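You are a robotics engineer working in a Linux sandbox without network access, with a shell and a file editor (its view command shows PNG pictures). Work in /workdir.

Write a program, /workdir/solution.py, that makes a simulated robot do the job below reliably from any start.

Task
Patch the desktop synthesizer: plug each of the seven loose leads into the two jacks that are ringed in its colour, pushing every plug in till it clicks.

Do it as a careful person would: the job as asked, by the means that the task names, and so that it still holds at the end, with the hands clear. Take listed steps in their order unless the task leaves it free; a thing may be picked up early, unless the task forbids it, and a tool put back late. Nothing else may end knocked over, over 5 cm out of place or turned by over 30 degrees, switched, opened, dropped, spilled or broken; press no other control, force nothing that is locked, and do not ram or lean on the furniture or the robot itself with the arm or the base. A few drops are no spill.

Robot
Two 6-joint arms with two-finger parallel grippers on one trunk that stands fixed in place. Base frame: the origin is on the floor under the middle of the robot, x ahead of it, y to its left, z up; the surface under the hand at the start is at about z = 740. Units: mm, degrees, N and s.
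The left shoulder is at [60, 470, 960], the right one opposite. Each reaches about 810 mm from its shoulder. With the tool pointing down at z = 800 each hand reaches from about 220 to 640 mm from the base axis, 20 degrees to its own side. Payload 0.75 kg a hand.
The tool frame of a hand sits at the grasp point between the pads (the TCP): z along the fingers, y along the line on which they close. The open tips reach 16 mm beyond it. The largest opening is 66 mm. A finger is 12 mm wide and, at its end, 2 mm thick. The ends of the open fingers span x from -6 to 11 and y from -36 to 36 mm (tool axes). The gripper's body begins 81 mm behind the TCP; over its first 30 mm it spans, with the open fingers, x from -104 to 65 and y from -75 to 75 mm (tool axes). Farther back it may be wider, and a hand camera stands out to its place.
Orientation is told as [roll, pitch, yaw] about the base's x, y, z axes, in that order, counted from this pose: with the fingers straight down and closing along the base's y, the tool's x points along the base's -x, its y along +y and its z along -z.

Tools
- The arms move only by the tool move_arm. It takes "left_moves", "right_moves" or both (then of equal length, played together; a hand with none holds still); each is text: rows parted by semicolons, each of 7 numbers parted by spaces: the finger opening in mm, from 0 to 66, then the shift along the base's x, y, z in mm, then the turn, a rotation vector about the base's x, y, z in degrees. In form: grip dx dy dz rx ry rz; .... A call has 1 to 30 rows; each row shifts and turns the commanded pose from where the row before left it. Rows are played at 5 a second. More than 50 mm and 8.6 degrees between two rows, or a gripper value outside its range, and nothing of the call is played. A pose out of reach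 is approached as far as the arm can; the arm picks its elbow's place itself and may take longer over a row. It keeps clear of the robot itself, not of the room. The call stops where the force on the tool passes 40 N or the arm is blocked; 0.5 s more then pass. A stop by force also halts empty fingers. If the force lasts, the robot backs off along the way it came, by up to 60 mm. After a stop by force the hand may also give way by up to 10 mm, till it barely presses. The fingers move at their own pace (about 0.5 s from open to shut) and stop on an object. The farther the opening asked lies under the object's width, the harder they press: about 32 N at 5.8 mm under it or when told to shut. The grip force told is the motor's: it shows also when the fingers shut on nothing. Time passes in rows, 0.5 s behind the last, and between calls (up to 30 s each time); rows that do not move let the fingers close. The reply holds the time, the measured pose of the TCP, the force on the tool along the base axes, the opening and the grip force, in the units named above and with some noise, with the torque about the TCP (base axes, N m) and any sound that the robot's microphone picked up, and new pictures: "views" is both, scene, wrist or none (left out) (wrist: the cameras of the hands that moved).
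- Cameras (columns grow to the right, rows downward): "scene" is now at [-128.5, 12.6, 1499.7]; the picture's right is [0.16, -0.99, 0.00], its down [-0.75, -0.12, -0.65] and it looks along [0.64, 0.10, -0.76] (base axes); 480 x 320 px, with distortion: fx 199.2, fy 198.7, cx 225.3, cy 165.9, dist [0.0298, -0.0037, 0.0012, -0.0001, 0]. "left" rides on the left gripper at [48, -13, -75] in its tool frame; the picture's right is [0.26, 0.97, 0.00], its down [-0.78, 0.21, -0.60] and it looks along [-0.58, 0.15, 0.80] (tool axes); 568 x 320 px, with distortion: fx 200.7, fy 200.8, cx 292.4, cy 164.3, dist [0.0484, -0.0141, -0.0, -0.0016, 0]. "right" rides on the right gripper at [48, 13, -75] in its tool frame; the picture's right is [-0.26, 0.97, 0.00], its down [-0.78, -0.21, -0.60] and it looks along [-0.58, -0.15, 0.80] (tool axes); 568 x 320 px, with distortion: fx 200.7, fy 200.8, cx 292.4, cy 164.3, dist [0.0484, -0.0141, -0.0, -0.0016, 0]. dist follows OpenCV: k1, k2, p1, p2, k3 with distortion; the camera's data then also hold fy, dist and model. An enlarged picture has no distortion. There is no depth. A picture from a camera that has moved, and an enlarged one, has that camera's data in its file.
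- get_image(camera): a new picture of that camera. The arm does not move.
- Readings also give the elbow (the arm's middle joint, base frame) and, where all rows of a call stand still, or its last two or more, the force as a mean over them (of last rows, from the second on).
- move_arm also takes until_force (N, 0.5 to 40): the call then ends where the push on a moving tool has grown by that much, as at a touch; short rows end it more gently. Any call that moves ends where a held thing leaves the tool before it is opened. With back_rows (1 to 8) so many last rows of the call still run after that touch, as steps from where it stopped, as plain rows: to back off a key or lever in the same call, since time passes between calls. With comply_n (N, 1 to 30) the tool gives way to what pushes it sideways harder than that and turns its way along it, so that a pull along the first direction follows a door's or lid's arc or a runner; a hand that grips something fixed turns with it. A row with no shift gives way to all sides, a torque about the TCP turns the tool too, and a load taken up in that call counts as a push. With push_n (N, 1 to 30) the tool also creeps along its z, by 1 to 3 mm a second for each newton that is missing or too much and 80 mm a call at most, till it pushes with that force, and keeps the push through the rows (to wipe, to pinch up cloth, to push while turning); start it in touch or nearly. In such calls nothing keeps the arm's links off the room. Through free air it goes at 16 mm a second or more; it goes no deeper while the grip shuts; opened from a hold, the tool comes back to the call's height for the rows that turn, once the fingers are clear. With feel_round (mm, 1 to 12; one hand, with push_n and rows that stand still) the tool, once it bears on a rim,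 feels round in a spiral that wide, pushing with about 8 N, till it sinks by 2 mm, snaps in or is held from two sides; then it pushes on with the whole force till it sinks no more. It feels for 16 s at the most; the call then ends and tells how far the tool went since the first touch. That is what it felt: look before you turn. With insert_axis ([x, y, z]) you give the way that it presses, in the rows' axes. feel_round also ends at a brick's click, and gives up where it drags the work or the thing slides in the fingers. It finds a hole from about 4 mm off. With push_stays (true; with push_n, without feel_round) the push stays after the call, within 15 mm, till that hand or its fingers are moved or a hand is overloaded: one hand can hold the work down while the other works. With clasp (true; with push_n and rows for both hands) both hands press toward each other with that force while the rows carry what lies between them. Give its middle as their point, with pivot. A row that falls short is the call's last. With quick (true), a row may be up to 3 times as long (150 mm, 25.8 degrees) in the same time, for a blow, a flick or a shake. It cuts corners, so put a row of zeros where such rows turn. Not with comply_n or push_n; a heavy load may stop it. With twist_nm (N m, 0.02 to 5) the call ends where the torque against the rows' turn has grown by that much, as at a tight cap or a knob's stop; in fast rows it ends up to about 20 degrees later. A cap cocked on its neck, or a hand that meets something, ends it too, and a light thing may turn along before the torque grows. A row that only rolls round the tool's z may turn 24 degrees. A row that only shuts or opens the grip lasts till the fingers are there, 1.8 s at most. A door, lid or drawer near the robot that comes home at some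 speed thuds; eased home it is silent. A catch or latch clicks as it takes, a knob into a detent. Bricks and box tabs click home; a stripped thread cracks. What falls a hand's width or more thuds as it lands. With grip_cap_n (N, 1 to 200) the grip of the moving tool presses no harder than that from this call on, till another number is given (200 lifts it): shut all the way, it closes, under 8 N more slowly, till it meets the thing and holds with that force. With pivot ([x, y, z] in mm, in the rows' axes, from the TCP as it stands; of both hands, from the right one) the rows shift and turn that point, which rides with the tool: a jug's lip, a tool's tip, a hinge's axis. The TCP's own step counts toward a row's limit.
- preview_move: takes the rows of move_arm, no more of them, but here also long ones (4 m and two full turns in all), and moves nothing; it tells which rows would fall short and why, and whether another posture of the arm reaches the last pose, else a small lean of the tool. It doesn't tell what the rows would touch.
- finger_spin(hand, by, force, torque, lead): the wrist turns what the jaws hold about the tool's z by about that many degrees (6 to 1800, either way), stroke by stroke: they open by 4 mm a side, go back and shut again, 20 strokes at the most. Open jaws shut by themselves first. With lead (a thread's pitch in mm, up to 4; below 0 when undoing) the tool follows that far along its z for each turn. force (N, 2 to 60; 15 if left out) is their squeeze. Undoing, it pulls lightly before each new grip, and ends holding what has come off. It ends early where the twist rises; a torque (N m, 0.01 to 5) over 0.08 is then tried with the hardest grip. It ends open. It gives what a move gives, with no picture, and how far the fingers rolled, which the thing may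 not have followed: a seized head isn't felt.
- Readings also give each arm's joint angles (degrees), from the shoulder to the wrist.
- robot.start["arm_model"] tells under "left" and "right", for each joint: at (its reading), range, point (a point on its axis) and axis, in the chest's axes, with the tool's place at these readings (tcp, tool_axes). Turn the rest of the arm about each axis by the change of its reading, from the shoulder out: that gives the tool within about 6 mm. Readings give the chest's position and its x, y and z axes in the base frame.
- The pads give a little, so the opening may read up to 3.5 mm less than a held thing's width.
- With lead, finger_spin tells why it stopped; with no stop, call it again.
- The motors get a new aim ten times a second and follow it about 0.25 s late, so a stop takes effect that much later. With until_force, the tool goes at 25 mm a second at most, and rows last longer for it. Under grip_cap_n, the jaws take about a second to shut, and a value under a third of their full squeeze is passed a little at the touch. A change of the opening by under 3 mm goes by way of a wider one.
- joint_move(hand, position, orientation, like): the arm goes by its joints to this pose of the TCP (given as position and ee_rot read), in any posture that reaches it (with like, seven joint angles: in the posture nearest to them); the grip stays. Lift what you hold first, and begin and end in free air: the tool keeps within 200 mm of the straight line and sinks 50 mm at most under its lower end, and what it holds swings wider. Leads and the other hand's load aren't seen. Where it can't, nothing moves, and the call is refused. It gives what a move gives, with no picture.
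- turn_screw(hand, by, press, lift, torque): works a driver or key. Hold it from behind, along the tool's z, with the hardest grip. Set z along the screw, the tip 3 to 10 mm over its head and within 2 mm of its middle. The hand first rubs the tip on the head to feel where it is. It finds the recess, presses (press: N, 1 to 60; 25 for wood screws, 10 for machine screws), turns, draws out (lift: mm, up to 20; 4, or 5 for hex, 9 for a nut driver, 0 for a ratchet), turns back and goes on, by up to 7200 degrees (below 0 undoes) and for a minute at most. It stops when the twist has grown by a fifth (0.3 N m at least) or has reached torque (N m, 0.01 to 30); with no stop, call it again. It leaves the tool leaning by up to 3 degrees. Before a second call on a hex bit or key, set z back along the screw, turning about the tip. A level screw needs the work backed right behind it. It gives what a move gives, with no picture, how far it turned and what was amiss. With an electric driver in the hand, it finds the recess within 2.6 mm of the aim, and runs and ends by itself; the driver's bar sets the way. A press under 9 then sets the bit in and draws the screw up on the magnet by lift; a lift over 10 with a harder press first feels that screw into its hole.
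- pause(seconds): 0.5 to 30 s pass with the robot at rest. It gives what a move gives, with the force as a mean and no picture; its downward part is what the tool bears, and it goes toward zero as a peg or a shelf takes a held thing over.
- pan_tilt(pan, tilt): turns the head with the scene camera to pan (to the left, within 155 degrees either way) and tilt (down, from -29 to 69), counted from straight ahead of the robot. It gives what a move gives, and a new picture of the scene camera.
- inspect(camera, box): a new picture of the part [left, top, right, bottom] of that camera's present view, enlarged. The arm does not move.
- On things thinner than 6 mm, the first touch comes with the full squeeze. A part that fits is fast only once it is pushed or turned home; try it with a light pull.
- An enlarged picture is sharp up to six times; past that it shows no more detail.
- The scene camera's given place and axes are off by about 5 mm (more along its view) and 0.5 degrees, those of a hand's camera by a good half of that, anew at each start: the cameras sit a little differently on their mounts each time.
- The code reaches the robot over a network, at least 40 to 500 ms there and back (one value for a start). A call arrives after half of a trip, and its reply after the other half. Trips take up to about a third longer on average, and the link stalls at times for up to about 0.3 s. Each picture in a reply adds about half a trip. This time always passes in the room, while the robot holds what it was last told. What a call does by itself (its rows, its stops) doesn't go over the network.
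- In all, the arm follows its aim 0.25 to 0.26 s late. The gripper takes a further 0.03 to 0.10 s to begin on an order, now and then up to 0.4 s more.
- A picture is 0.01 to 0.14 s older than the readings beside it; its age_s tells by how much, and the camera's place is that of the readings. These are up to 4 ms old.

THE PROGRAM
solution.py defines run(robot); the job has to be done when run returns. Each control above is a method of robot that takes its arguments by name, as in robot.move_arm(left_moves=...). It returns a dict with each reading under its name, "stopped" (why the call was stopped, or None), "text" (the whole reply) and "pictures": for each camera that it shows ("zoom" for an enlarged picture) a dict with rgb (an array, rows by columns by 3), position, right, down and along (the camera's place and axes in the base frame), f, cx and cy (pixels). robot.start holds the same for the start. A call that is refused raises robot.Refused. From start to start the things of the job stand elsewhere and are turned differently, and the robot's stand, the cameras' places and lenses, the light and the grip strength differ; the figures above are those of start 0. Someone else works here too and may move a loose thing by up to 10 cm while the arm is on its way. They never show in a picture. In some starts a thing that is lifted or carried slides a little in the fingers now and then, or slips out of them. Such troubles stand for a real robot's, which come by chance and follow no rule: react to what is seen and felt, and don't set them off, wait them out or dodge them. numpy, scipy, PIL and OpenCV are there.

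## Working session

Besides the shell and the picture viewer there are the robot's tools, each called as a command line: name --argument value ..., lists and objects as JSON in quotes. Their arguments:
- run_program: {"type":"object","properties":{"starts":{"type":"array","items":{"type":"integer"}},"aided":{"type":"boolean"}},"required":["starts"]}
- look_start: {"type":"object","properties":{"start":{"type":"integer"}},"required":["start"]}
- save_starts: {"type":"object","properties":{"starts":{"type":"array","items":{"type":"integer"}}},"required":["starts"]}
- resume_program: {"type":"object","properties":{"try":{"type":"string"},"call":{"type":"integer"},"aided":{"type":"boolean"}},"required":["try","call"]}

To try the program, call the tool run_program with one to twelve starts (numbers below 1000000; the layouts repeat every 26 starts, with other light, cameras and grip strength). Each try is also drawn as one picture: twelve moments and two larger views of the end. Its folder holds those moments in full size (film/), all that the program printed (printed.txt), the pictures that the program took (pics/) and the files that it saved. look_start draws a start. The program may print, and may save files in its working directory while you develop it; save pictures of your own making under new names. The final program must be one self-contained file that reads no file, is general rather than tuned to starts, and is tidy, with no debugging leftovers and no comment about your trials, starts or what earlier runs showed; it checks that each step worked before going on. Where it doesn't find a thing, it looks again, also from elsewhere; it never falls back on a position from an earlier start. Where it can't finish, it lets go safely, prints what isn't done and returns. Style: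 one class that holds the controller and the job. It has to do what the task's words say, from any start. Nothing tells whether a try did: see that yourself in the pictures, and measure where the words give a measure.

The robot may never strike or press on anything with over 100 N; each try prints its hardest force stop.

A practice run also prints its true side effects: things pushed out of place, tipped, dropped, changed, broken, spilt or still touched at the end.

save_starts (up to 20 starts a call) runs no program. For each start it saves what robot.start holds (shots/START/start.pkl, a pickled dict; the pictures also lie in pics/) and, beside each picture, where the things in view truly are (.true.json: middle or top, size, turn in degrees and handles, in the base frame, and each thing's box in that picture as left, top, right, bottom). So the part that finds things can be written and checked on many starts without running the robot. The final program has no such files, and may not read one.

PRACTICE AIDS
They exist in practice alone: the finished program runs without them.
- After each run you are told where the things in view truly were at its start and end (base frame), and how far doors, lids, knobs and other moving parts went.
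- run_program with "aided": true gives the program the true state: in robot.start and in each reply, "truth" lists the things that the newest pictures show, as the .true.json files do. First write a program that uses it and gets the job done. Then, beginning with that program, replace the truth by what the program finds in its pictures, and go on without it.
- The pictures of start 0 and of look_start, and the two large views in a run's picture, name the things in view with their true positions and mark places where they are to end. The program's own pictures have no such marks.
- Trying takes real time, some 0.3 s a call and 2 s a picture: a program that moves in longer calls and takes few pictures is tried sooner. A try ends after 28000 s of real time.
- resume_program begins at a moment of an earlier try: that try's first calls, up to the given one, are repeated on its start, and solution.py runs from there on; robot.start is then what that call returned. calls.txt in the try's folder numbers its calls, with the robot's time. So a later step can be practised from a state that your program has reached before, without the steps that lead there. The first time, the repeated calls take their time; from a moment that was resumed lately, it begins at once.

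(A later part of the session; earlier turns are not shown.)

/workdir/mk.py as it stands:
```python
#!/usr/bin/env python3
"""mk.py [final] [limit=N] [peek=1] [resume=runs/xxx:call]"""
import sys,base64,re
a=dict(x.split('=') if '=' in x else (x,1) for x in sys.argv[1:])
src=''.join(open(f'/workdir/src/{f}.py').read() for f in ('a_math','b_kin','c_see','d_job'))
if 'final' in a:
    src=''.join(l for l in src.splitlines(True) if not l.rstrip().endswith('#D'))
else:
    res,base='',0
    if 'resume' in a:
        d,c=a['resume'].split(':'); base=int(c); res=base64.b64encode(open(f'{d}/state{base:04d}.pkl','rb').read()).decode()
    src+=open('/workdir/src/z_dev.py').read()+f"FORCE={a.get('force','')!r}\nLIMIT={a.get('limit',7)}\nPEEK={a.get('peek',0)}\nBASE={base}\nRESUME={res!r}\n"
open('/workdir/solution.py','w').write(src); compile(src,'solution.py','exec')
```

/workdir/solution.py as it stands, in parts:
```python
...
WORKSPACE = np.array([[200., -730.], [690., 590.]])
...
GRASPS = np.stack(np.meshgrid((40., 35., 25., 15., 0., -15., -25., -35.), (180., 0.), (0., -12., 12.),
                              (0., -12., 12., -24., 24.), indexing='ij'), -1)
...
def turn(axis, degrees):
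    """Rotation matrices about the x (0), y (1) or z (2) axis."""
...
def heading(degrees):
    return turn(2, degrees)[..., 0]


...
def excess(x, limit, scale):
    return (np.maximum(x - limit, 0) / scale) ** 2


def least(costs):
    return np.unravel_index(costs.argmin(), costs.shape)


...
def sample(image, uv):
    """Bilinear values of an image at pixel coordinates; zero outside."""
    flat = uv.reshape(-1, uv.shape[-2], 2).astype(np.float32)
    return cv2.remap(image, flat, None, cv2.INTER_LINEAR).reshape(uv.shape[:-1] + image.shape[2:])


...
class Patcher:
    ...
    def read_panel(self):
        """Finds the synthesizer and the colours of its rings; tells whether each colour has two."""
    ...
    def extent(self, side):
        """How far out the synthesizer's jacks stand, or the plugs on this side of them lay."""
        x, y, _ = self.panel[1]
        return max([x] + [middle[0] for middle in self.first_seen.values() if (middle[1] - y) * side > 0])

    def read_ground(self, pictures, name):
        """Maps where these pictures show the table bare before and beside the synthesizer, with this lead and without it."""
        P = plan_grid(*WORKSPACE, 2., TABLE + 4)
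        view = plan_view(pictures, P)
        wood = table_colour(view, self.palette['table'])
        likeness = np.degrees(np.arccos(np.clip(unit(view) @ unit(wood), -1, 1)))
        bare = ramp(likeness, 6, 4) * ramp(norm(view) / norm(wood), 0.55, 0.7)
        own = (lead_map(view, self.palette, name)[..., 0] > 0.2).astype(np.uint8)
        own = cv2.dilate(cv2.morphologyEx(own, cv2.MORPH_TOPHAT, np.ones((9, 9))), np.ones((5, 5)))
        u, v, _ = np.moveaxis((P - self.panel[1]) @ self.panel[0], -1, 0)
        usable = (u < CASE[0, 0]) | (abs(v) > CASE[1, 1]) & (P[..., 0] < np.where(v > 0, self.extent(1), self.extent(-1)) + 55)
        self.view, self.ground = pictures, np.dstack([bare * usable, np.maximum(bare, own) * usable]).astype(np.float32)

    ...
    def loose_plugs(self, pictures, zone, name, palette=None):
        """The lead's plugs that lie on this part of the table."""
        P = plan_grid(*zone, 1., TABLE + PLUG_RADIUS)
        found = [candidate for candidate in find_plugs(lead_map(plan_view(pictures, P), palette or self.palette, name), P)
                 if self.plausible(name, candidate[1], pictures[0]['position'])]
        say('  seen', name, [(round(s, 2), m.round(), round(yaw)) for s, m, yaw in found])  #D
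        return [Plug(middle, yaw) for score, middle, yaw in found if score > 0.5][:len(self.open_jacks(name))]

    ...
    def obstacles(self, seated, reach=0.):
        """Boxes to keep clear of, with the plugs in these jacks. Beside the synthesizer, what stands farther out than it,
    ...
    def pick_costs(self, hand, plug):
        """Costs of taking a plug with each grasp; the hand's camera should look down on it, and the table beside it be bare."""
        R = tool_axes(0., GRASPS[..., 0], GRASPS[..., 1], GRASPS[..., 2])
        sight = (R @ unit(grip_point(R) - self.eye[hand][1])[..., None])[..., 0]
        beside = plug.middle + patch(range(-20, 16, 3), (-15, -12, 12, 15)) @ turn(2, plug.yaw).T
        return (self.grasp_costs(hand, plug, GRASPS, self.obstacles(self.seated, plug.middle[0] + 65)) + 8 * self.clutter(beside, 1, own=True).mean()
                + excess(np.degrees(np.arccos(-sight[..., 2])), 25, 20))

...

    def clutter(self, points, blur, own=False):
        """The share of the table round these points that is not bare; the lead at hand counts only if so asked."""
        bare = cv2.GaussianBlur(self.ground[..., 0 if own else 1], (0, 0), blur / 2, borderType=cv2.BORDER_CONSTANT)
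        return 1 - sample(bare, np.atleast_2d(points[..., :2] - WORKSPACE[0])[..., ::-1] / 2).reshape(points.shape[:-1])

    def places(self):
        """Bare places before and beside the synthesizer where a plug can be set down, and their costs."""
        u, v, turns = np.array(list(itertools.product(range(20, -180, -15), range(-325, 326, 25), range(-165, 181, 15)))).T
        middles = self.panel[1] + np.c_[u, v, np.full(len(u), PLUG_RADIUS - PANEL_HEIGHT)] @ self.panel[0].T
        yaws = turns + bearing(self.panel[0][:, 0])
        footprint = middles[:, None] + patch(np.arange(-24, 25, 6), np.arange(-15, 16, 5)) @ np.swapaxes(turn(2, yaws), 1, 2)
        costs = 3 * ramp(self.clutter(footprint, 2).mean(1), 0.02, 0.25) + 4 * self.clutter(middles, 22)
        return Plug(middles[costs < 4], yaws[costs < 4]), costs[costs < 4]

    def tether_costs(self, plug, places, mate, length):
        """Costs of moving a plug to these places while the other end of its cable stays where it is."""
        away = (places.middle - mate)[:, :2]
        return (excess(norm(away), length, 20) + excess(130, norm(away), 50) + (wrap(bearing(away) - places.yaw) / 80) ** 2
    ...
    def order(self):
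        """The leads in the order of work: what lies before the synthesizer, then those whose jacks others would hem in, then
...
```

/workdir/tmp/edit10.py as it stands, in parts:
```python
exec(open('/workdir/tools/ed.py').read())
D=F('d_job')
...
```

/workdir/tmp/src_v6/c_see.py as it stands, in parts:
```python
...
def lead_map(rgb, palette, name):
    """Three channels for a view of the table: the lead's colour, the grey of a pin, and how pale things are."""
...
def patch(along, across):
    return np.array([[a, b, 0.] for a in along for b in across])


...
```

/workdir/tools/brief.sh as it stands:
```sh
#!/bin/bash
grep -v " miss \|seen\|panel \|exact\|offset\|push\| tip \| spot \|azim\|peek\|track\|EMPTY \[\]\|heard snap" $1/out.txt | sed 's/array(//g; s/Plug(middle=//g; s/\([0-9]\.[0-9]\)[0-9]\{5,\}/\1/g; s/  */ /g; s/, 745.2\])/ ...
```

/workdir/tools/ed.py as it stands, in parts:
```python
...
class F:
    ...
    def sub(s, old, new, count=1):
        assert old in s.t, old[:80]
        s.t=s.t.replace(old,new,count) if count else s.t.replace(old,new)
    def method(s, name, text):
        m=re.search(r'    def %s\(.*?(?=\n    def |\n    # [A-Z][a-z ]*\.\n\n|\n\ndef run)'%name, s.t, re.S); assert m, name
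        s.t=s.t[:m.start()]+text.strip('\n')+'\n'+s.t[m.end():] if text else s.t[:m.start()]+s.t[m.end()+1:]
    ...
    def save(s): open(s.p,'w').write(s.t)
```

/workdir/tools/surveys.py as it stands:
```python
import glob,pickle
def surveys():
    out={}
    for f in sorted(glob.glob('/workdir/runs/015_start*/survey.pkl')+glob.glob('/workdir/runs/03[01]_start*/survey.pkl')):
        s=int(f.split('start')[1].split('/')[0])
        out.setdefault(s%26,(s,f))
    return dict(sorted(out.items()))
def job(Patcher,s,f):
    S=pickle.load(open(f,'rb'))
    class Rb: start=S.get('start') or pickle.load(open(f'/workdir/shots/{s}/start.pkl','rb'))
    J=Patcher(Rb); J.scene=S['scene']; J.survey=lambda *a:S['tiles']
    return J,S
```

View /workdir/tmp/a.png

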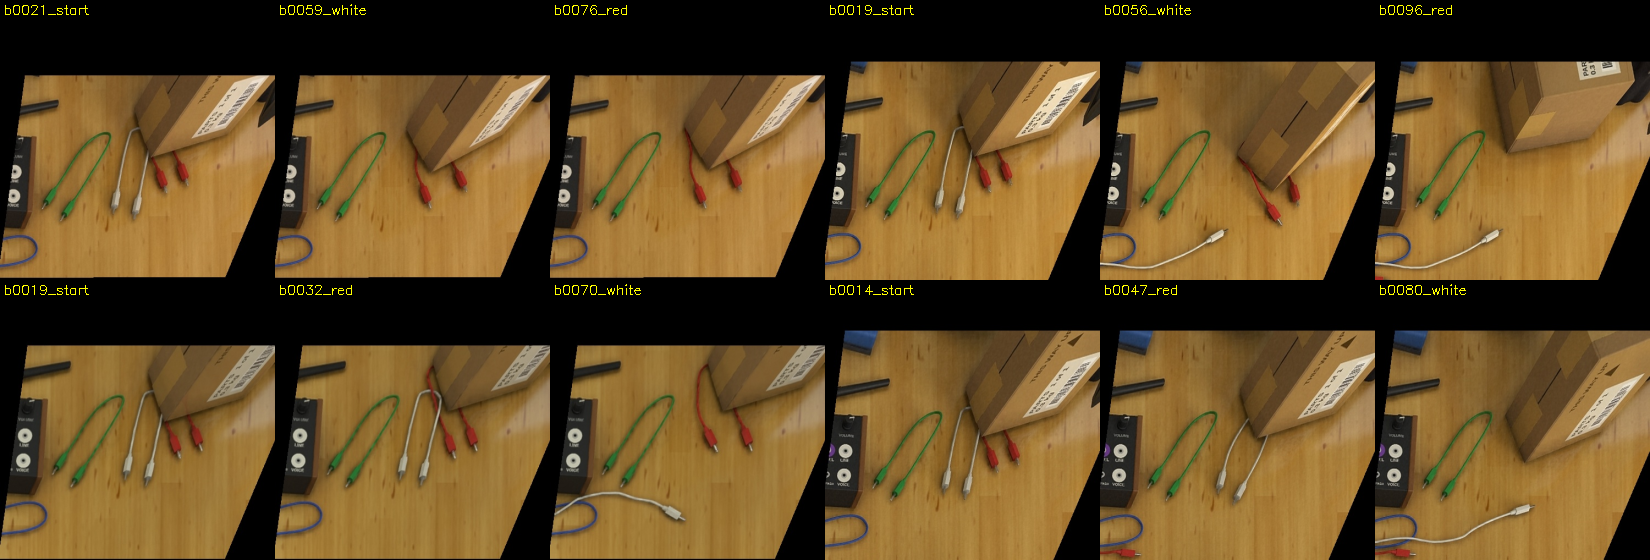

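View /workdir/tmp/b.png

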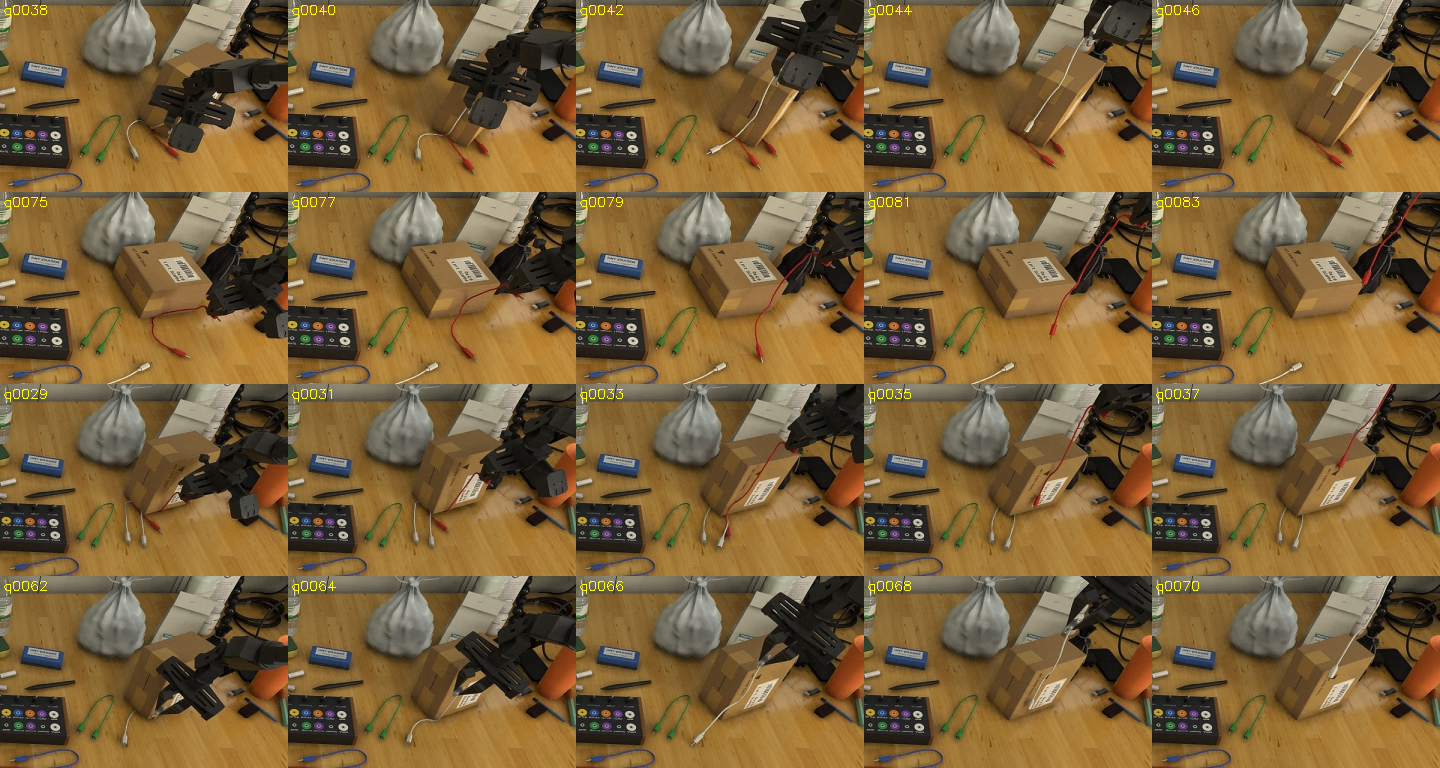

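```bash
cd /workdir && grep -n "def patch" -A5 src/c_see.py; cat tools/t_plan.py; python3 - <<'EOF'
exec(open('/workdir/tools/ed.py').read())
D=F('d_job')
D.sub('''        own = (lead_map(view, self.palette, name)[..., 0] > 0.2).astype(np.uint8)
        own = cv2.dilate(cv2.morphologyEx(own, cv2.MORPH_TOPHAT, np.ones((9, 9))), np.ones((5, 5)))
''','''        own = (lead_map(view, self.palette, name)[..., 0] > 0.2).astype(np.uint8)
        own = cv2.dilate(cv2.morphologyEx(own, cv2.MORPH_TOPHAT, np.ones((9, 9))), np.ones((5, 5)))
''')
D.sub("np.dstack([bare * usable, np.maximum(bare, own) * usable]).astype(np.float32)","np.dstack([bare * usable, np.maximum(bare, own) * usable, own]).astype(np.float32)")
D.sub('''        """Maps where these pictures show the table bare before and beside the synthesizer, with this lead and without it."""''',
'''        """Maps where these pictures show the table bare before and beside the synthesizer, where they would without this lead,
        and where they show the lead."""''')
D.method('clutter','''
    def clutter(self, points, blur, own=False):
        """The share of the table round these points that is not bare; the lead at hand counts only if so asked."""
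        return 1 - self.ground_at(points, 0 if own else 1, blur)

    def ground_at(self, points, layer, blur):
        image = cv2.GaussianBlur(self.ground[..., layer], (0, 0), blur / 2, borderType=cv2.BORDER_CONSTANT)
        return sample(image, np.atleast_2d(points[..., :2] - WORKSPACE[0])[..., ::-1] / 2).reshape(points.shape[:-1])

    def leeway(self, plug):
        """How far beyond a plug there is room for the hand: where a cable that runs away from the robot vanishes, a thing
        stands on it."""
        steps = np.arange(24, 90, 4)
        behind = plug.middle - patch(steps, range(-20, 21, 2)) @ turn(2, plug.yaw).T
        hidden = self.ground_at(behind, 2, 1).reshape(len(steps), -1).max(1) < 0.5
        return steps[hidden.argmax()] - 24 if hidden.any() and heading(plug.yaw)[0] < -0.5 else 65
''')
D.sub("self.obstacles(self.seated, plug.middle[0] + 65)) + 8 * self.clutter(beside, 1, own=True).mean()\n                + excess(","self.obstacles(self.seated, plug.middle[0] + self.leeway(plug)))\n                + 8 * self.clutter(beside, 1, own=True).mean() + excess(")
D.save()
EOF
./mk.py; cat > tools/t_lee.py <<'EOF'
import sys; sys.path.insert(0,'/workdir'); sys.path.insert(0,'/workdir/tools')
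import solution; from solution import *
from surveys import *
solution.say=lambda *a:None; solution.draw_plan=lambda *a:None
for L,(s,f) in surveys().items():
    J,S=job(Patcher,s,f); J.read_panel(); J.order(); out=[]
    for name in ('green','white','red'):
        J.read_ground(S['tiles'],name)
        for p in J.loose_plugs(S['tiles'],WORKSPACE,name):
            c=J.pick_costs('right',p)
            if J.leeway(p)<65: out.append(f"{name}({p.middle[0]:.0f},{p.middle[1]:.0f}) lee {J.leeway(p)} ext {J.extent(-1):.0f} best {GRASPS[least(c)]} {c.min():.1f}")
    print(L,s,out,flush=True)
EOF
python3 tools/t_lee.py
```

```text
48:def patch(along, across):
49-    return np.array([[a, b, 0.] for a in along for b in across])
50-
51-
52-def plug_likeness(look, centres, yaws):
53-    """Scores lying plugs: a thick body with free sides, a cable at one end and a pin at the other."""
import sys,pickle,time
exec(open('/workdir/solution.py').read()); exec(open('/workdir/tools/surveys.py').read())
def say(*a):
    if 'seen' not in a[0] and 'track' not in a[0] and 'EMPTY' not in a[0] and 'panel' not in a[0]: print(*[round(float(x), 1) if isinstance(x, (float, np.floating)) else x for x in a])
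def draw_plan(*a): pass
ALL=surveys()
for L in map(int,sys.argv[1:]):
    J,S=job(Patcher,*ALL[L]); J.read_panel()
    names=J.order(); print('=====',L,J.panel[1][:2],names)
    found={n:J.loose_plugs(S["tiles"],WORKSPACE,n) for n in names}
    gone=None
    for n in names:
        plugs=found[n]; print(n,len(plugs))
        J.read_ground(S["tiles"],n); own=J.ground[...,1]>J.ground[...,0]
        if gone is not None: J.ground[gone]=1
        for step in range(5):
            if not J.open_jacks(n) or not plugs: break
            t=time.time(); p=min(J.plans(n,plugs),key=lambda p:p.cost); show(p)
            if not np.isfinite(p.cost): break
            rest=[q for q in plugs if q is not p.plug]
            if p.hang: rest=[Plug(p.place.middle-LAID_SPAN*heading(p.place.yaw),wrap(p.place.yaw+180))]
            if p.jack is None: plugs=rest+[p.place]
            else:
                J.seated.add(p.jack); plugs=rest
                if rest:
                    away=(rest[0].middle-J.jack(p.jack))*[1,1,0]; drag=max(norm(away)-SLACK,0)
                    if drag>15: plugs=[Plug(rest[0].middle-drag*unit(away),bearing(away))]
        if n!='white': gone=own if gone is None else gone|own
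0 0 ['red(493,-498) lee 48 ext 488 best [-35.   0.   0.  12.] 0.8', 'red(483,-456) lee 44 ext 488 best [-35.   0. -12.   0.] 0.7']
1 53 []
2 54 ['red(361,-406) lee 36 ext 476 best [ 0.  0. 12.  0.] 0.5', 'red(365,-446) lee 12 ext 476 best [-35.   0.   0.  12.] 0.5']
3 3 []
4 4 []
5 5 []
6 58 []
7 7 []
8 60 []
9 9 ['red(472,-460) lee 48 ext 468 best [-35.   0. -12.   0.] 1.1']
10 62 []
11 11 []
12 64 []
13 65 ['red(559,-518) lee 24 ext 565 best [-35.   0.   0.   0.] 1.0', 'red(572,-557) lee 24 ext 565 best [-35.   0.   0.   0.] 2.2']
14 14 []
15 67 []
16 68 []
17 69 []
18 18 []
19 71 []
20 72 []
21 73 []
22 22 []
23 75 []
24 76 ['green(327,-146) lee 52 ext 458 best [  0. 180.   0.   0.] 0.0']
25 77 []
```

```bash
cd /workdir && ./mk.py peek=1 && rm -rf tmp/src_v7 && cp -r src tmp/src_v7
```

```text
(no output)
```

run_program --starts '[79,80,82,84,85,86,88,90]'

```text
start 79: the program ran to its end; ended at 1164 s after 698 calls; force stops 0; side effects: none; picture: runs/036_start79/film.png
truly, at the start (base frame, mm): red bay lead middle [436.0, -456.0, 744.0]; red jack plug middle [373.0, -521.0, 745.0], turned 176.0 degrees; red jack plug middle [351.0, -487.0, 745.0], turned -170.0 degrees; yellow bay lead middle [395.0, 304.0, 750.0]; yellow jack plug middle [484.0, 293.0, 745.0], turned -52.0 degrees; yellow jack plug middle [470.0, 255.0, 745.0], turned -50.0 degrees; green bay lead middle [479.0, -284.0, 750.0]; green jack plug middle [389.0, -281.0, 745.0], turned 132.0 degrees; green jack plug middle [400.0, -243.0, 745.0], turned 133.0 degrees; blue bay lead middle [253.0, -147.0, 744.0]; blue jack plug middle [270.0, -59.0, 745.0], turned 28.0 degrees; blue jack plug middle [307.0, -75.0, 745.0], turned 42.0 degrees; purple bay lead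 middle [331.0, 216.0, 743.0]; purple jack plug middle [420.0, 208.0, 745.0], turned -40.0 degrees; purple jack plug middle [408.0, 170.0, 745.0], turned -29.0 degrees; orange bay lead middle [270.0, 332.0, 750.0]
truly, at the end (base frame, mm): red bay lead middle [419.0, 21.0, 818.0]; yellow bay lead middle [430.0, -8.0, 805.0]; yellow jack plug middle [448.0, 48.0, 792.0], turned -40.0 degrees; yellow jack plug middle [447.0, -42.0, 792.0], turned -137.0 degrees; green bay lead middle [400.0, -14.0, 815.0]; green jack plug middle [406.0, 48.0, 792.0], turned 159.0 degrees; green jack plug middle [405.0, -72.0, 792.0], turned 54.0 degrees; blue bay lead middle [422.0, -22.0, 800.0]; blue jack plug middle [447.0, -72.0, 792.0], turned 81.0 degrees; purple bay lead middle [428.0, -88.0, 800.0]; purple jack plug middle [446.0, -132.0, 792.0], turned 154.0 degrees; purple jack plug middle [404.0, -102.0, 792.0], turned 76.0 degrees; orange bay lead middle [434.0, -44.0, 807.0]; orange jack plug middle [448.0, -12.0, 792.0], turned -47.0 degrees; orange jack plug middle [446.0, -102.0, 792.0], turned -107.0 degrees; white bay lead middle [428.0, -181.0, 801.0]
All seven leads are plugged in.
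 698 == end t=1161.2 real=3291 seated=[0, 1, 3, 5, 6, 8, 10, 11, 12, 13, 14, 15, 16, 17]

start 80: the program ran to its end; ended at 1063 s after 708 calls; force stops 2, the hardest at 52 N; side effects: none; picture: runs/036_start80/film.png
truly, at the start (base frame, mm): red bay lead middle [447.0, -423.0, 744.0]; red jack plug middle [362.0, -452.0, 745.0], turned 149.0 degrees; red jack plug middle [358.0, -412.0, 745.0], turned 162.0 degrees; yellow bay lead middle [282.0, 311.0, 747.0]; yellow jack plug middle [363.0, 351.0, 745.0], turned -24.0 degrees; yellow jack plug middle [372.0, 312.0, 745.0], turned -39.0 degrees; green bay lead middle [444.0, -195.0, 750.0]; green jack plug middle [355.0, -186.0, 745.0], turned 128.0 degrees; green jack plug middle [368.0, -148.0, 745.0], turned 130.0 degrees; blue bay lead middle [383.0, -6.0, 744.0]; blue jack plug middle [332.0, 68.0, 745.0], turned 74.0 degrees; blue jack plug middle [369.0, 83.0, 745.0], turned 88.0 degrees; purple bay lead middle [395.0, 217.0, 743.0]; purple jack plug middle [470.0, 267.0, 745.0], turned -1.0 degrees; purple jack plug middle [484.0, 230.0, 745.0], turned 11.0 degrees; orange bay lead middle [385.0, 349.0, 744.0]
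truly, at the end (base frame, mm): red bay lead middle [439.0, 63.0, 808.0]; yellow bay lead middle [467.0, 37.0, 808.0]; yellow jack plug middle [491.0, -9.0, 792.0], turned -17.0 degrees; yellow jack plug middle [487.0, 81.0, 792.0], turned 47.0 degrees; green bay lead middle [442.0, 12.0, 810.0]; green jack plug middle [450.0, -40.0, 794.0], turned 10.0 degrees; blue bay lead middle [475.0, -23.0, 806.0]; blue jack plug middle [448.0, 19.0, 792.0], turned -105.0 degrees; blue jack plug middle [493.0, -39.0, 792.0], turned -26.0 degrees; purple bay lead middle [470.0, -68.0, 816.0]; purple jack plug middle [452.0, -71.0, 792.0], turned -89.0 degrees; purple jack plug middle [495.0, -99.0, 792.0], turned 98.0 degrees; orange bay lead middle [496.0, 5.0, 812.0]; orange jack plug middle [494.0, -68.0, 794.0], turned 62.0 degrees; orange jack plug middle [490.0, 21.0, 792.0], turned -74.0 degrees; white bay lead middle [473.0, -141.0, 803.0]
white lead: the fingers do not hold the plug
All seven leads are plugged in.
 708 == end t=1061.0 real=3245 seated=[0, 1, 3, 5, 6, 8, 10, 11, 12, 13, 14, 15, 16, 17]

start 82: the program ran to its end; ended at 941 s after 679 calls; force stops 2, the hardest at 40 N; side effects: none; picture: runs/036_start82/film.png
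truly, at the start (base frame, mm): red bay lead middle [451.0, -591.0, 744.0]; red jack plug middle [365.0, -565.0, 745.0], turned 113.0 degrees; red jack plug middle [385.0, -530.0, 745.0], turned 126.0 degrees; yellow bay lead middle [453.0, 257.0, 750.0]; yellow jack plug middle [537.0, 290.0, 745.0], turned -25.0 degrees; yellow jack plug middle [542.0, 245.0, 745.0], turned -26.0 degrees; green bay lead middle [559.0, -357.0, 750.0]; green jack plug middle [474.0, -386.0, 745.0], turned 153.0 degrees; green jack plug middle [469.0, -347.0, 745.0], turned 56.0 degrees; blue bay lead middle [368.0, -116.0, 744.0]; blue jack plug middle [327.0, -36.0, 745.0], turned 66.0 degrees; blue jack plug middle [366.0, -26.0, 745.0], turned 80.0 degrees; purple bay lead middle [274.0, 136.0, 736.0]; purple jack plug middle [360.0, 149.0, 745.0], turned 3.0 degrees; purple jack plug middle [359.0, 109.0, 745.0], turned -6.0 degrees; orange bay lead middle [284.0, 280.0, 747.0]
truly, at the end (base frame, mm): red bay lead middle [462.0, 2.0, 810.0]; yellow bay lead middle [474.0, -39.0, 812.0]; yellow jack plug middle [482.0, -77.0, 792.0], turned -108.0 degrees; green bay lead middle [447.0, -69.0, 821.0]; green jack plug middle [438.0, -102.0, 795.0], turned 22.0 degrees; blue bay lead middle [447.0, -89.0, 804.0]; blue jack plug middle [479.0, -107.0, 792.0], turned 20.0 degrees; blue jack plug middle [444.0, -42.0, 792.0], turned -133.0 degrees; purple bay lead middle [432.0, -143.0, 806.0]; purple jack plug middle [434.0, -132.0, 792.0], turned 81.0 degrees; purple jack plug middle [472.0, -166.0, 792.0], turned 89.0 degrees; orange bay lead middle [459.0, -85.0, 808.0]; orange jack plug middle [486.0, -47.0, 792.0], turned -41.0 degrees; orange jack plug middle [476.0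, -136.0, 792.0], turned -26.0 degrees; white bay lead middle [454.0, -234.0, 824.0]; white jack plug middle [427.0, -191.0, 792.0], turned 89.0 degrees
purple lead: the fingers do not hold the plug
All seven leads are plugged in.
 679 == end t=939.1 real=2957 seated=[0, 1, 3, 5, 6, 8, 10, 11, 12, 13, 14, 15, 16, 17]

start 84: the program ran to its end; ended at 1044 s after 710 calls; force stops 1, the hardest at 40 N; side effects: none; picture: runs/036_start84/film.png
truly, at the start (base frame, mm): red bay lead middle [469.0, -499.0, 744.0]; red jack plug middle [396.0, -550.0, 745.0], turned 166.0 degrees; red jack plug middle [380.0, -514.0, 745.0], turned -178.0 degrees; yellow bay lead middle [486.0, 223.0, 750.0]; yellow jack plug middle [575.0, 236.0, 745.0], turned -38.0 degrees; yellow jack plug middle [571.0, 196.0, 745.0], turned -36.0 degrees; green bay lead middle [474.0, -322.0, 750.0]; green jack plug middle [394.0, -364.0, 745.0], turned 162.0 degrees; green jack plug middle [385.0, -325.0, 745.0], turned 163.0 degrees; blue bay lead middle [372.0, -152.0, 744.0]; blue jack plug middle [351.0, -65.0, 745.0], turned 53.0 degrees; blue jack plug middle [391.0, -64.0, 745.0], turned 67.0 degrees; purple bay lead middle [469.0, 108.0, 743.0]; purple jack plug middle [558.0, 114.0, 745.0], turned -31.0 degrees; purple jack plug middle [553.0, 74.0, 745.0], turned -19.0 degrees; orange bay lead middle [455.0, 287.0, 751.0]
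truly, at the end (base frame, mm): red bay lead middle [473.0, -17.0, 808.0]; red jack plug middle [504.0, -53.0, 792.0], turned 10.0 degrees; yellow bay lead middle [498.0, -66.0, 812.0]; yellow jack plug middle [504.0, -23.0, 792.0], turned -75.0 degrees; yellow jack plug middle [504.0, -113.0, 792.0], turned -102.0 degrees; green bay lead middle [467.0, -112.0, 831.0]; green jack plug middle [461.0, -24.0, 792.0], turned 74.0 degrees; green jack plug middle [462.0, -144.0, 792.0], turned 127.0 degrees; blue bay lead middle [498.0, -107.0, 803.0]; blue jack plug middle [504.0, -143.0, 792.0], turned -50.0 degrees; blue jack plug middle [462.0, -84.0, 792.0], turned 14.0 degrees; purple bay lead middle [485.0, -186.0, 815.0]; purple jack plug middle [504.0, -203.0, 792.0], turned -18.0 degrees; purple jack plug middle [462.0, -173.0, 793.0], turned -53.0 degrees; orange bay lead middle [495.0, -102.0, 811.0]; orange jack plug middle [504.0, -173.0, 792.0], turned 150.0 degrees
purple lead: the plug has not clicked in
All seven leads are plugged in.
 710 == end t=1042.9 real=3166 seated=[0, 1, 3, 5, 6, 8, 10, 11, 12, 13, 14, 15, 16, 17]

start 85: the program ran to its end; ended at 1181 s after 1032 calls; force stops 1, the hardest at 40 N; side effects: none; picture: runs/036_start85/film.png
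truly, at the start (base frame, mm): red bay lead middle [432.0, -573.0, 744.0]; red jack plug middle [342.0, -564.0, 745.0], turned 124.0 degrees; red jack plug middle [355.0, -526.0, 745.0], turned 138.0 degrees; yellow bay lead middle [457.0, 243.0, 749.0]; yellow jack plug middle [533.0, 292.0, 745.0], turned -15.0 degrees; yellow jack plug middle [546.0, 254.0, 745.0], turned -13.0 degrees; green bay lead middle [518.0, -340.0, 750.0]; green jack plug middle [438.0, -381.0, 745.0], turned 161.0 degrees; green jack plug middle [429.0, -342.0, 745.0], turned 162.0 degrees; blue bay lead middle [324.0, -134.0, 744.0]; blue jack plug middle [305.0, -47.0, 745.0], turned 51.0 degrees; blue jack plug middle [345.0, -47.0, 745.0], turned 65.0 degrees; purple bay lead middle [358.0, 206.0, 743.0]; purple jack plug middle [439.0, 170.0, 745.0], turned -60.0 degrees; purple jack plug middle [416.0, 138.0, 745.0], turned -46.0 degrees; orange bay lead middle [342.0, 303.0, 751.0]
truly, at the end (base frame, mm): red bay lead middle [465.0, -125.0, 818.0]; red jack plug middle [467.0, -133.0, 789.0], turned 104.0 degrees; yellow bay lead middle [437.0, -54.0, 814.0]; yellow jack plug middle [460.0, -115.0, 794.0], turned -74.0 degrees; green bay lead middle [411.0, -108.0, 813.0]; green jack plug middle [420.0, -148.0, 792.0], turned 13.0 degrees; blue bay lead middle [452.0, -101.0, 800.0]; blue jack plug middle [462.0, -145.0, 794.0], turned 31.0 degrees; blue jack plug middle [415.0, -88.0, 792.0], turned 44.0 degrees; purple bay lead middle [440.0, -163.0, 806.0]; purple jack plug middle [467.0, -204.0, 792.0], turned 89.0 degrees; purple jack plug middle [422.0, -178.0, 792.0], turned -17.0 degrees; orange bay lead middle [440.0, -106.0, 809.0]; orange jack plug middle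 [464.0, -175.0, 792.0], turned -109.0 degrees; orange jack plug middle [457.0, -85.0, 792.0], turned -124.0 degrees; white bay lead middle [439.0, -226.0, 810.0]
blue lead: stopped in row 10 (right hand): the held thing left the tool; the commanded pose is now the measure
purple lead: the jack is out of reach with this hold
red lead: the fingers do not hold the plug
red lead: no loose plug is to be seen
red lead: no loose plug is to be seen
green lead: the fingers do not hold the plug
green lead: the fingers do not hold the plug
red lead: no loose plug is to be seen
red lead: no loose plug is to be seen
Not fully plugged in: red
1032 == end t=1179.1 real=5212 seated=[1, 3, 5, 6, 8, 10, 12, 13, 14, 15, 16, 17]

start 86: the program ran to its end; ended at 924 s after 703 calls; force stops 0; side effects: none; picture: runs/036_start86/film.png
truly, at the start (base frame, mm): red bay lead middle [413.0, -497.0, 744.0]; red jack plug middle [335.0, -544.0, 745.0], turned -176.0 degrees; red jack plug middle [324.0, -505.0, 745.0], turned -175.0 degrees; yellow bay lead middle [360.0, 229.0, 750.0]; yellow jack plug middle [448.0, 249.0, 745.0], turned -33.0 degrees; yellow jack plug middle [447.0, 209.0, 745.0], turned -31.0 degrees; green bay lead middle [451.0, -319.0, 750.0]; green jack plug middle [364.0, -296.0, 745.0], turned 119.0 degrees; green jack plug middle [384.0, -261.0, 745.0], turned 120.0 degrees; blue bay lead middle [335.0, -202.0, 744.0]; blue jack plug middle [309.0, -116.0, 745.0], turned 56.0 degrees; blue jack plug middle [349.0, -113.0, 745.0], turned 70.0 degrees; purple bay lead middle [260.0, 59.0, 725.0]; purple jack plug middle [341.0, 72.0, 745.0], turned 172.0 degrees; purple jack plug middle [340.0, 32.0, 745.0], turned -179.0 degrees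; orange bay lead middle [289.0, 272.0, 749.0]
truly, at the end (base frame, mm): red bay lead middle [429.0, 22.0, 803.0]; yellow bay lead middle [447.0, -22.0, 804.0]; yellow jack plug middle [461.0, 34.0, 792.0], turned -77.0 degrees; yellow jack plug middle [474.0, -56.0, 792.0], turned -68.0 degrees; green bay lead middle [417.0, -32.0, 808.0]; green jack plug middle [437.0, -92.0, 792.0], turned 27.0 degrees; green jack plug middle [419.0, 27.0, 792.0], turned 23.0 degrees; blue bay lead middle [438.0, -77.0, 803.0]; blue jack plug middle [478.0, -85.0, 792.0], turned 19.0 degrees; blue jack plug middle [428.0, -32.0, 792.0], turned -122.0 degrees; purple bay lead middle [472.0, -126.0, 801.0]; purple jack plug middle [441.0, -121.0, 792.0], turned 107.0 degrees; purple jack plug middle [487.0, -145.0, 792.0], turned 13.0 degrees; orange bay lead middle [457.0, -61.0, 808.0]; orange jack plug middle [470.0, -26.0, 792.0], turned -92.0 degrees; orange jack plug middle [483.0, -115.0, 794.0], turned -80.0 degrees
blue lead: the plug does not show clearly
All seven leads are plugged in.
 703 == end t=923.4 real=2727 seated=[0, 1, 3, 5, 6, 8, 10, 11, 12, 13, 14, 15, 16, 17]

start 88: the program ran to its end; ended at 1561 s after 1048 calls; force stops 0; side effects: none; picture: runs/036_start88/film.png
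truly, at the start (base frame, mm): red bay lead middle [442.0, -350.0, 744.0]; red jack plug middle [359.0, -385.0, 745.0], turned 153.0 degrees; red jack plug middle [352.0, -345.0, 745.0], turned 166.0 degrees; yellow bay lead middle [449.0, 321.0, 743.0]; yellow jack plug middle [536.0, 346.0, 745.0], turned -15.0 degrees; yellow jack plug middle [537.0, 306.0, 745.0], turned -19.0 degrees; green bay lead middle [541.0, -158.0, 750.0]; green jack plug middle [453.0, -175.0, 745.0], turned 146.0 degrees; green jack plug middle [455.0, -135.0, 745.0], turned 147.0 degrees; blue bay lead middle [340.0, 37.0, 744.0]; blue jack plug middle [313.0, 123.0, 745.0], turned 57.0 degrees; blue jack plug middle [353.0, 126.0, 745.0], turned 71.0 degrees; purple bay lead middle [376.0, 383.0, 743.0]; purple jack plug middle [463.0, 374.0, 745.0], turned -44.0 degrees; purple jack plug middle [450.0, 326.0, 745.0], turned 155.0 degrees; orange bay lead middle [366.0, 507.0, 751.0]
truly, at the end (base frame, mm): red bay lead middle [448.0, 189.0, 815.0]; yellow bay lead middle [461.0, 180.0, 830.0]; yellow jack plug middle [451.0, 201.0, 792.0], turned 22.0 degrees; yellow jack plug middle [451.0, 111.0, 792.0], turned -134.0 degrees; green bay lead middle [410.0, 144.0, 809.0]; green jack plug middle [409.0, 81.0, 792.0], turned 34.0 degrees; green jack plug middle [409.0, 201.0, 792.0], turned 2.0 degrees; blue bay lead middle [446.0, 110.0, 803.0]; blue jack plug middle [409.0, 141.0, 792.0], turned 100.0 degrees; blue jack plug middle [451.0, 81.0, 792.0], turned -49.0 degrees; purple bay lead middle [423.0, 27.0, 805.0]; purple jack plug middle [409.0, 51.0, 794.0], turned -59.0 degrees; purple jack plug middle [450.0, 21.0, 792.0], turned -134.0 degrees; orange bay lead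 middle [451.0, 77.0, 814.0]; orange jack plug middle [451.0, 141.0, 792.0], turned -96.0 degrees; orange jack plug middle [450.0, 51.0, 792.0], turned 104.0 degrees
orange lead: the plug has not clicked in
orange lead: the hand is held back
white lead: the rings do not show clearly
red lead: the plug does not show clearly
All seven leads are plugged in.
1048 == end t=1559.0 real=4618 seated=[0, 1, 3, 5, 6, 8, 10, 11, 12, 13, 14, 15, 16, 17]

start 90: the program ran to its end; ended at 1358 s after 862 calls; force stops 2, the hardest at 48 N; side effects: none; picture: runs/036_start90/film.png
truly, at the start (base frame, mm): red bay lead middle [448.0, -502.0, 744.0]; red jack plug middle [360.0, -518.0, 745.0], turned 141.0 degrees; red jack plug middle [362.0, -478.0, 745.0], turned 154.0 degrees; yellow bay lead middle [405.0, 321.0, 743.0]; green bay lead middle [435.0, -225.0, 750.0]; green jack plug middle [349.0, -250.0, 745.0], turned 150.0 degrees; green jack plug middle [347.0, -210.0, 745.0], turned 151.0 degrees; blue bay lead middle [264.0, -108.0, 744.0]; blue jack plug middle [293.0, -23.0, 745.0], turned 59.0 degrees; purple bay lead middle [266.0, 204.0, 743.0]; purple jack plug middle [353.0, 222.0, 745.0], turned -16.0 degrees; purple jack plug middle [353.0, 182.0, 745.0], turned -6.0 degrees; orange bay lead middle [291.0, 370.0, 750.0]; orange jack plug middle [381.0, 375.0, 745.0], turned -48.0 degrees; orange jack plug middle [373.0, 336.0, 746.0], turned -109.0 degrees; white bay lead middle [415.0, -405.0, 743.0]
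truly, at the end (base frame, mm): red bay lead middle [422.0, 90.0, 817.0]; yellow bay lead middle [419.0, 26.0, 805.0]; yellow jack plug middle [427.0, -18.0, 794.0], turned 158.0 degrees; green bay lead middle [376.0, 21.0, 800.0]; green jack plug middle [381.0, -39.0, 792.0], turned 122.0 degrees; green jack plug middle [402.0, 79.0, 792.0], turned -155.0 degrees; blue bay lead middle [407.0, -11.0, 799.0]; blue jack plug middle [422.0, -47.0, 792.0], turned -32.0 degrees; purple bay lead middle [387.0, -61.0, 815.0]; purple jack plug middle [375.0, -69.0, 792.0], turned -5.0 degrees; purple jack plug middle [411.0, -106.0, 792.0], turned 50.0 degrees; orange bay lead middle [421.0, -7.0, 808.0]; orange jack plug middle [433.0, 12.0, 792.0], turned -13.0 degrees; orange jack plug middle [417.0, -76.0, 792.0], turned 9.0 degrees; white bay lead middle [373.0, -145.0, 804.0]; white jack plug middle [364.0, -128.0, 792.0], turned 48.0 degrees
blue lead: the hand is held back
blue lead: the hand is held back
white lead: the rings do not show clearly
green lead: the hand is held back
All seven leads are plugged in.
 862 == end t=1357.6 real=4005 seated=[0, 1, 3, 5, 6, 8, 10, 11, 12, 13, 14, 15, 16, 17]
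```

```bash
cd /workdir; ./mk.py final; cp solution.py tmp/final_v7.py; tools/brief.sh runs/036_start85 160 | grep -v "pull\|pop\|TEXT\|LAID\|^[a-z]* lead"
```

```text
 19 == blue t=4.6
 26 PLAN 0.37 right (311,-48)@90 [ 40 180 0 0] jack 14 | pick 0.1 trail 0.1 seat [0.2 0.3]
 52 == blue t=53.2
 58 PLAN 8.08 right None [ 40 180 0 0] jack None via (332,0)@95 [ 40 180 0 0] HANG | None
 73 MATE [-22 -32 0] 0.65
 83 == blue t=104.0
 90 PLAN 0.35 right (364,-271)@-90 [ 40 180 0 12] jack 14 | pick 0.2 trail 0.0 seat [0.2 0.3]
 101 heard thud
 104 == blue t=127.6
 111 PLAN 1.35 right (344,-24)@80 [ 40 180 0 12] jack 14 | pick 1.0 trail 0.2 seat [0.2 0.3]
 133 MISS slide -1.06 at [0.9 1.4 0 ] next [-0.7 -0.9 0 ]
 148 == blue t=178.4
 154 PLAN 3.02 right (382,-308)@-100 [ 0 180 0 -12] jack 3 via (357,-274)@-85 [ 0 180 0 0] | pick 0.8 travel 0.0 lay 0.3 turn 0.3 bare 0.0 move 0.4 pass 2.6 sea
 189 == orange t=228.3
 196 PLAN 2.36 left (437,325)@30 [ 40 180 0 0] jack 12 via (312,-103)@-100 [ 40 180 0 0] HANG | pick 0.0 travel 0.6 lay 0.0 turn 0.0 bare 0.2 move 1.1 pass 1.8 
 209 MATE [18 38 0] 0.65
 238 == orange t=297.3
 244 PLAN 5.44 left (417,148)@130 [ 0 180 0 0] jack None via (330,24)@95 [ 0 180 0 0] | pick 2.3 travel 0.0 lay 0.0 turn inf bare 0.1 move 0.9 pass 1.6 seat inf
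 260 == orange t=323.2
 266 PLAN 1.03 right (333,30)@110 [ 40 180 0 -24] jack 15 | pick 0.9 trail 0.0 seat [0.1 0.3]
 288 MISS slide -0.67 at [ 0.4 3.2 -0 ] next [ 0.4 -0.2 0 ]
 298 MISS slide 0.22 at [2.5 1.1 0 ] next [-0.6 0 0 ]
 308 MISS slide -0.29 at [ 2.3 0.9 -0 ] next [-1 -0.2 0 ]
 318 MISS slide -0.47 at [ 1.2 -0.2 -0 ] next [-2.3 0.4 0 ]
 333 == purple t=405.6
 340 PLAN 7.01 left (446,174)@-36 [ 40 180 0 12] jack 6 via (333,-176)@-85 [ 40 180 0 0] HANG | pick 0.8 travel 0.8 lay 0.8 turn 0.8 bare 0.0 move 2.7 pass 2.5 
 353 MATE [-7 42 0] 0.67
 370 MATE [18 80 0] 0.63
 380 == purple t=483.0
 397 PLAN 2.21 right (336,-179)@-90 [ 0 180 0 0] jack 16 via (362,-324)@-85 [ 0 180 0 0] HANG | pick 0.2 travel 0.0 lay 0.0 turn 0.5 bare 0.0 move 0.9 pass 2.1 
 409 MATE [-27 92 0] 0.59
 437 == purple t=543.3
 443 PLAN 1.66 right (327,-58)@110 [ 40 180 0 -24] jack 6 | pick 0.7 trail 0.0 seat [0.9 1.2]
 470 == yellow t=582.7
 477 PLAN 1.02 left (542,295)@20 [ 40 180 0 0] jack 10 | pick 0.0 trail 0.7 seat [0.3 0.4]
 504 == yellow t=623.3
 510 PLAN 4.4 left (524,161)@70 [ 15 180 -12 0] jack None via (411,132)@50 [ 15 180 0 0] | pick 0.6 travel 0.0 lay 0.0 turn 0.0 bare 0.0 move 0.9 pass 2.4 seat 
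 527 == yellow t=650.4
 533 PLAN 1.55 right (408,121)@60 [ 40 180 0 -12] jack 13 | pick 0.7 trail 0.0 seat [0.8 1.2]
 560 == white t=694.7
 568 PLAN 2.95 right (346,-410)@-180 [-15 180 12 0] jack 17 via (324,-76)@95 [-15 180 0 0] HANG | pick 1.5 travel 0.2 lay 0.0 turn 0.0 bare 0.1 move 0.6 pass 1.
 580 MATE [-61 -18 0] 0.62
 609 == white t=771.1
 615 PLAN 1.53 right (369,-384)@-100 [ 40 180 0 12] jack 8 | pick 0.6 trail 0.0 seat [1 1.2]
 642 == red t=811.9
 650 PLAN 4.12 right (351,-568)@160 [ 0 180 -12 -12] jack 0 via (313,48)@95 [ 0 180 0 0] HANG | pick 1.0 travel 0.8 lay 0.0 turn 0.0 bare 0.2 move 1.1 pass 2.6 
 662 MATE [-45 -5 0] 0.63
 691 == red t=879.6
 697 PLAN 8.27 right None [ 40 180 0 0] jack None via (321,124)@95 [ 40 180 0 0] HANG | None
 710 heard thud joint_move
 710 == red t=904.3
 756 PLAN inf None None None jack None | None
 756 == red t=929.2
 802 PLAN inf None None None jack None | None
 802 == green t=954.7
 809 PLAN 4.45 right (439,-342)@-170 [-15 180 12 12] jack 5 via (326,-74)@94 [-15 180 0 0] HANG | pick 1.9 travel 0.4 lay 0.0 turn 0.0 bare 0.1 move 0.7 pass 2.
 817 STOP  5 (right hand):  at 40 N (the reading
 822 MATE [-63 -20 0] 0.62
 850 == green t=1027.0
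 856 PLAN 2.31 right (364,-335)@-100 [ 35 180 12 12] jack 1 | pick 1.2 trail 0.0 seat [1 1.1]
 870 == green t=1053.5
 876 PLAN 5.38 right None [ 40 180 0 0] jack None via (324,-49)@94 [ 40 180 0 0] HANG | None
 887 == green t=1075.4
 893 PLAN 4.27 right (352,-38)@-150 [-15 180 0 -12] jack 1 via (324,-49)@95 [-15 180 0 0] | pick 1.2 travel 0.3 lay 0.0 turn 0.1 bare 0.2 move 0.9 pass 2.7 seat
 928 == pass t=1130.5
 934 == red t=1130.5
 980 PLAN inf None None None jack None | None
 980 == red t=1155.1
1026 PLAN inf None None None jack None | None
1026 == pass t=1179.1
1032 == end t=1179.1
Not fully plugged in: red
```

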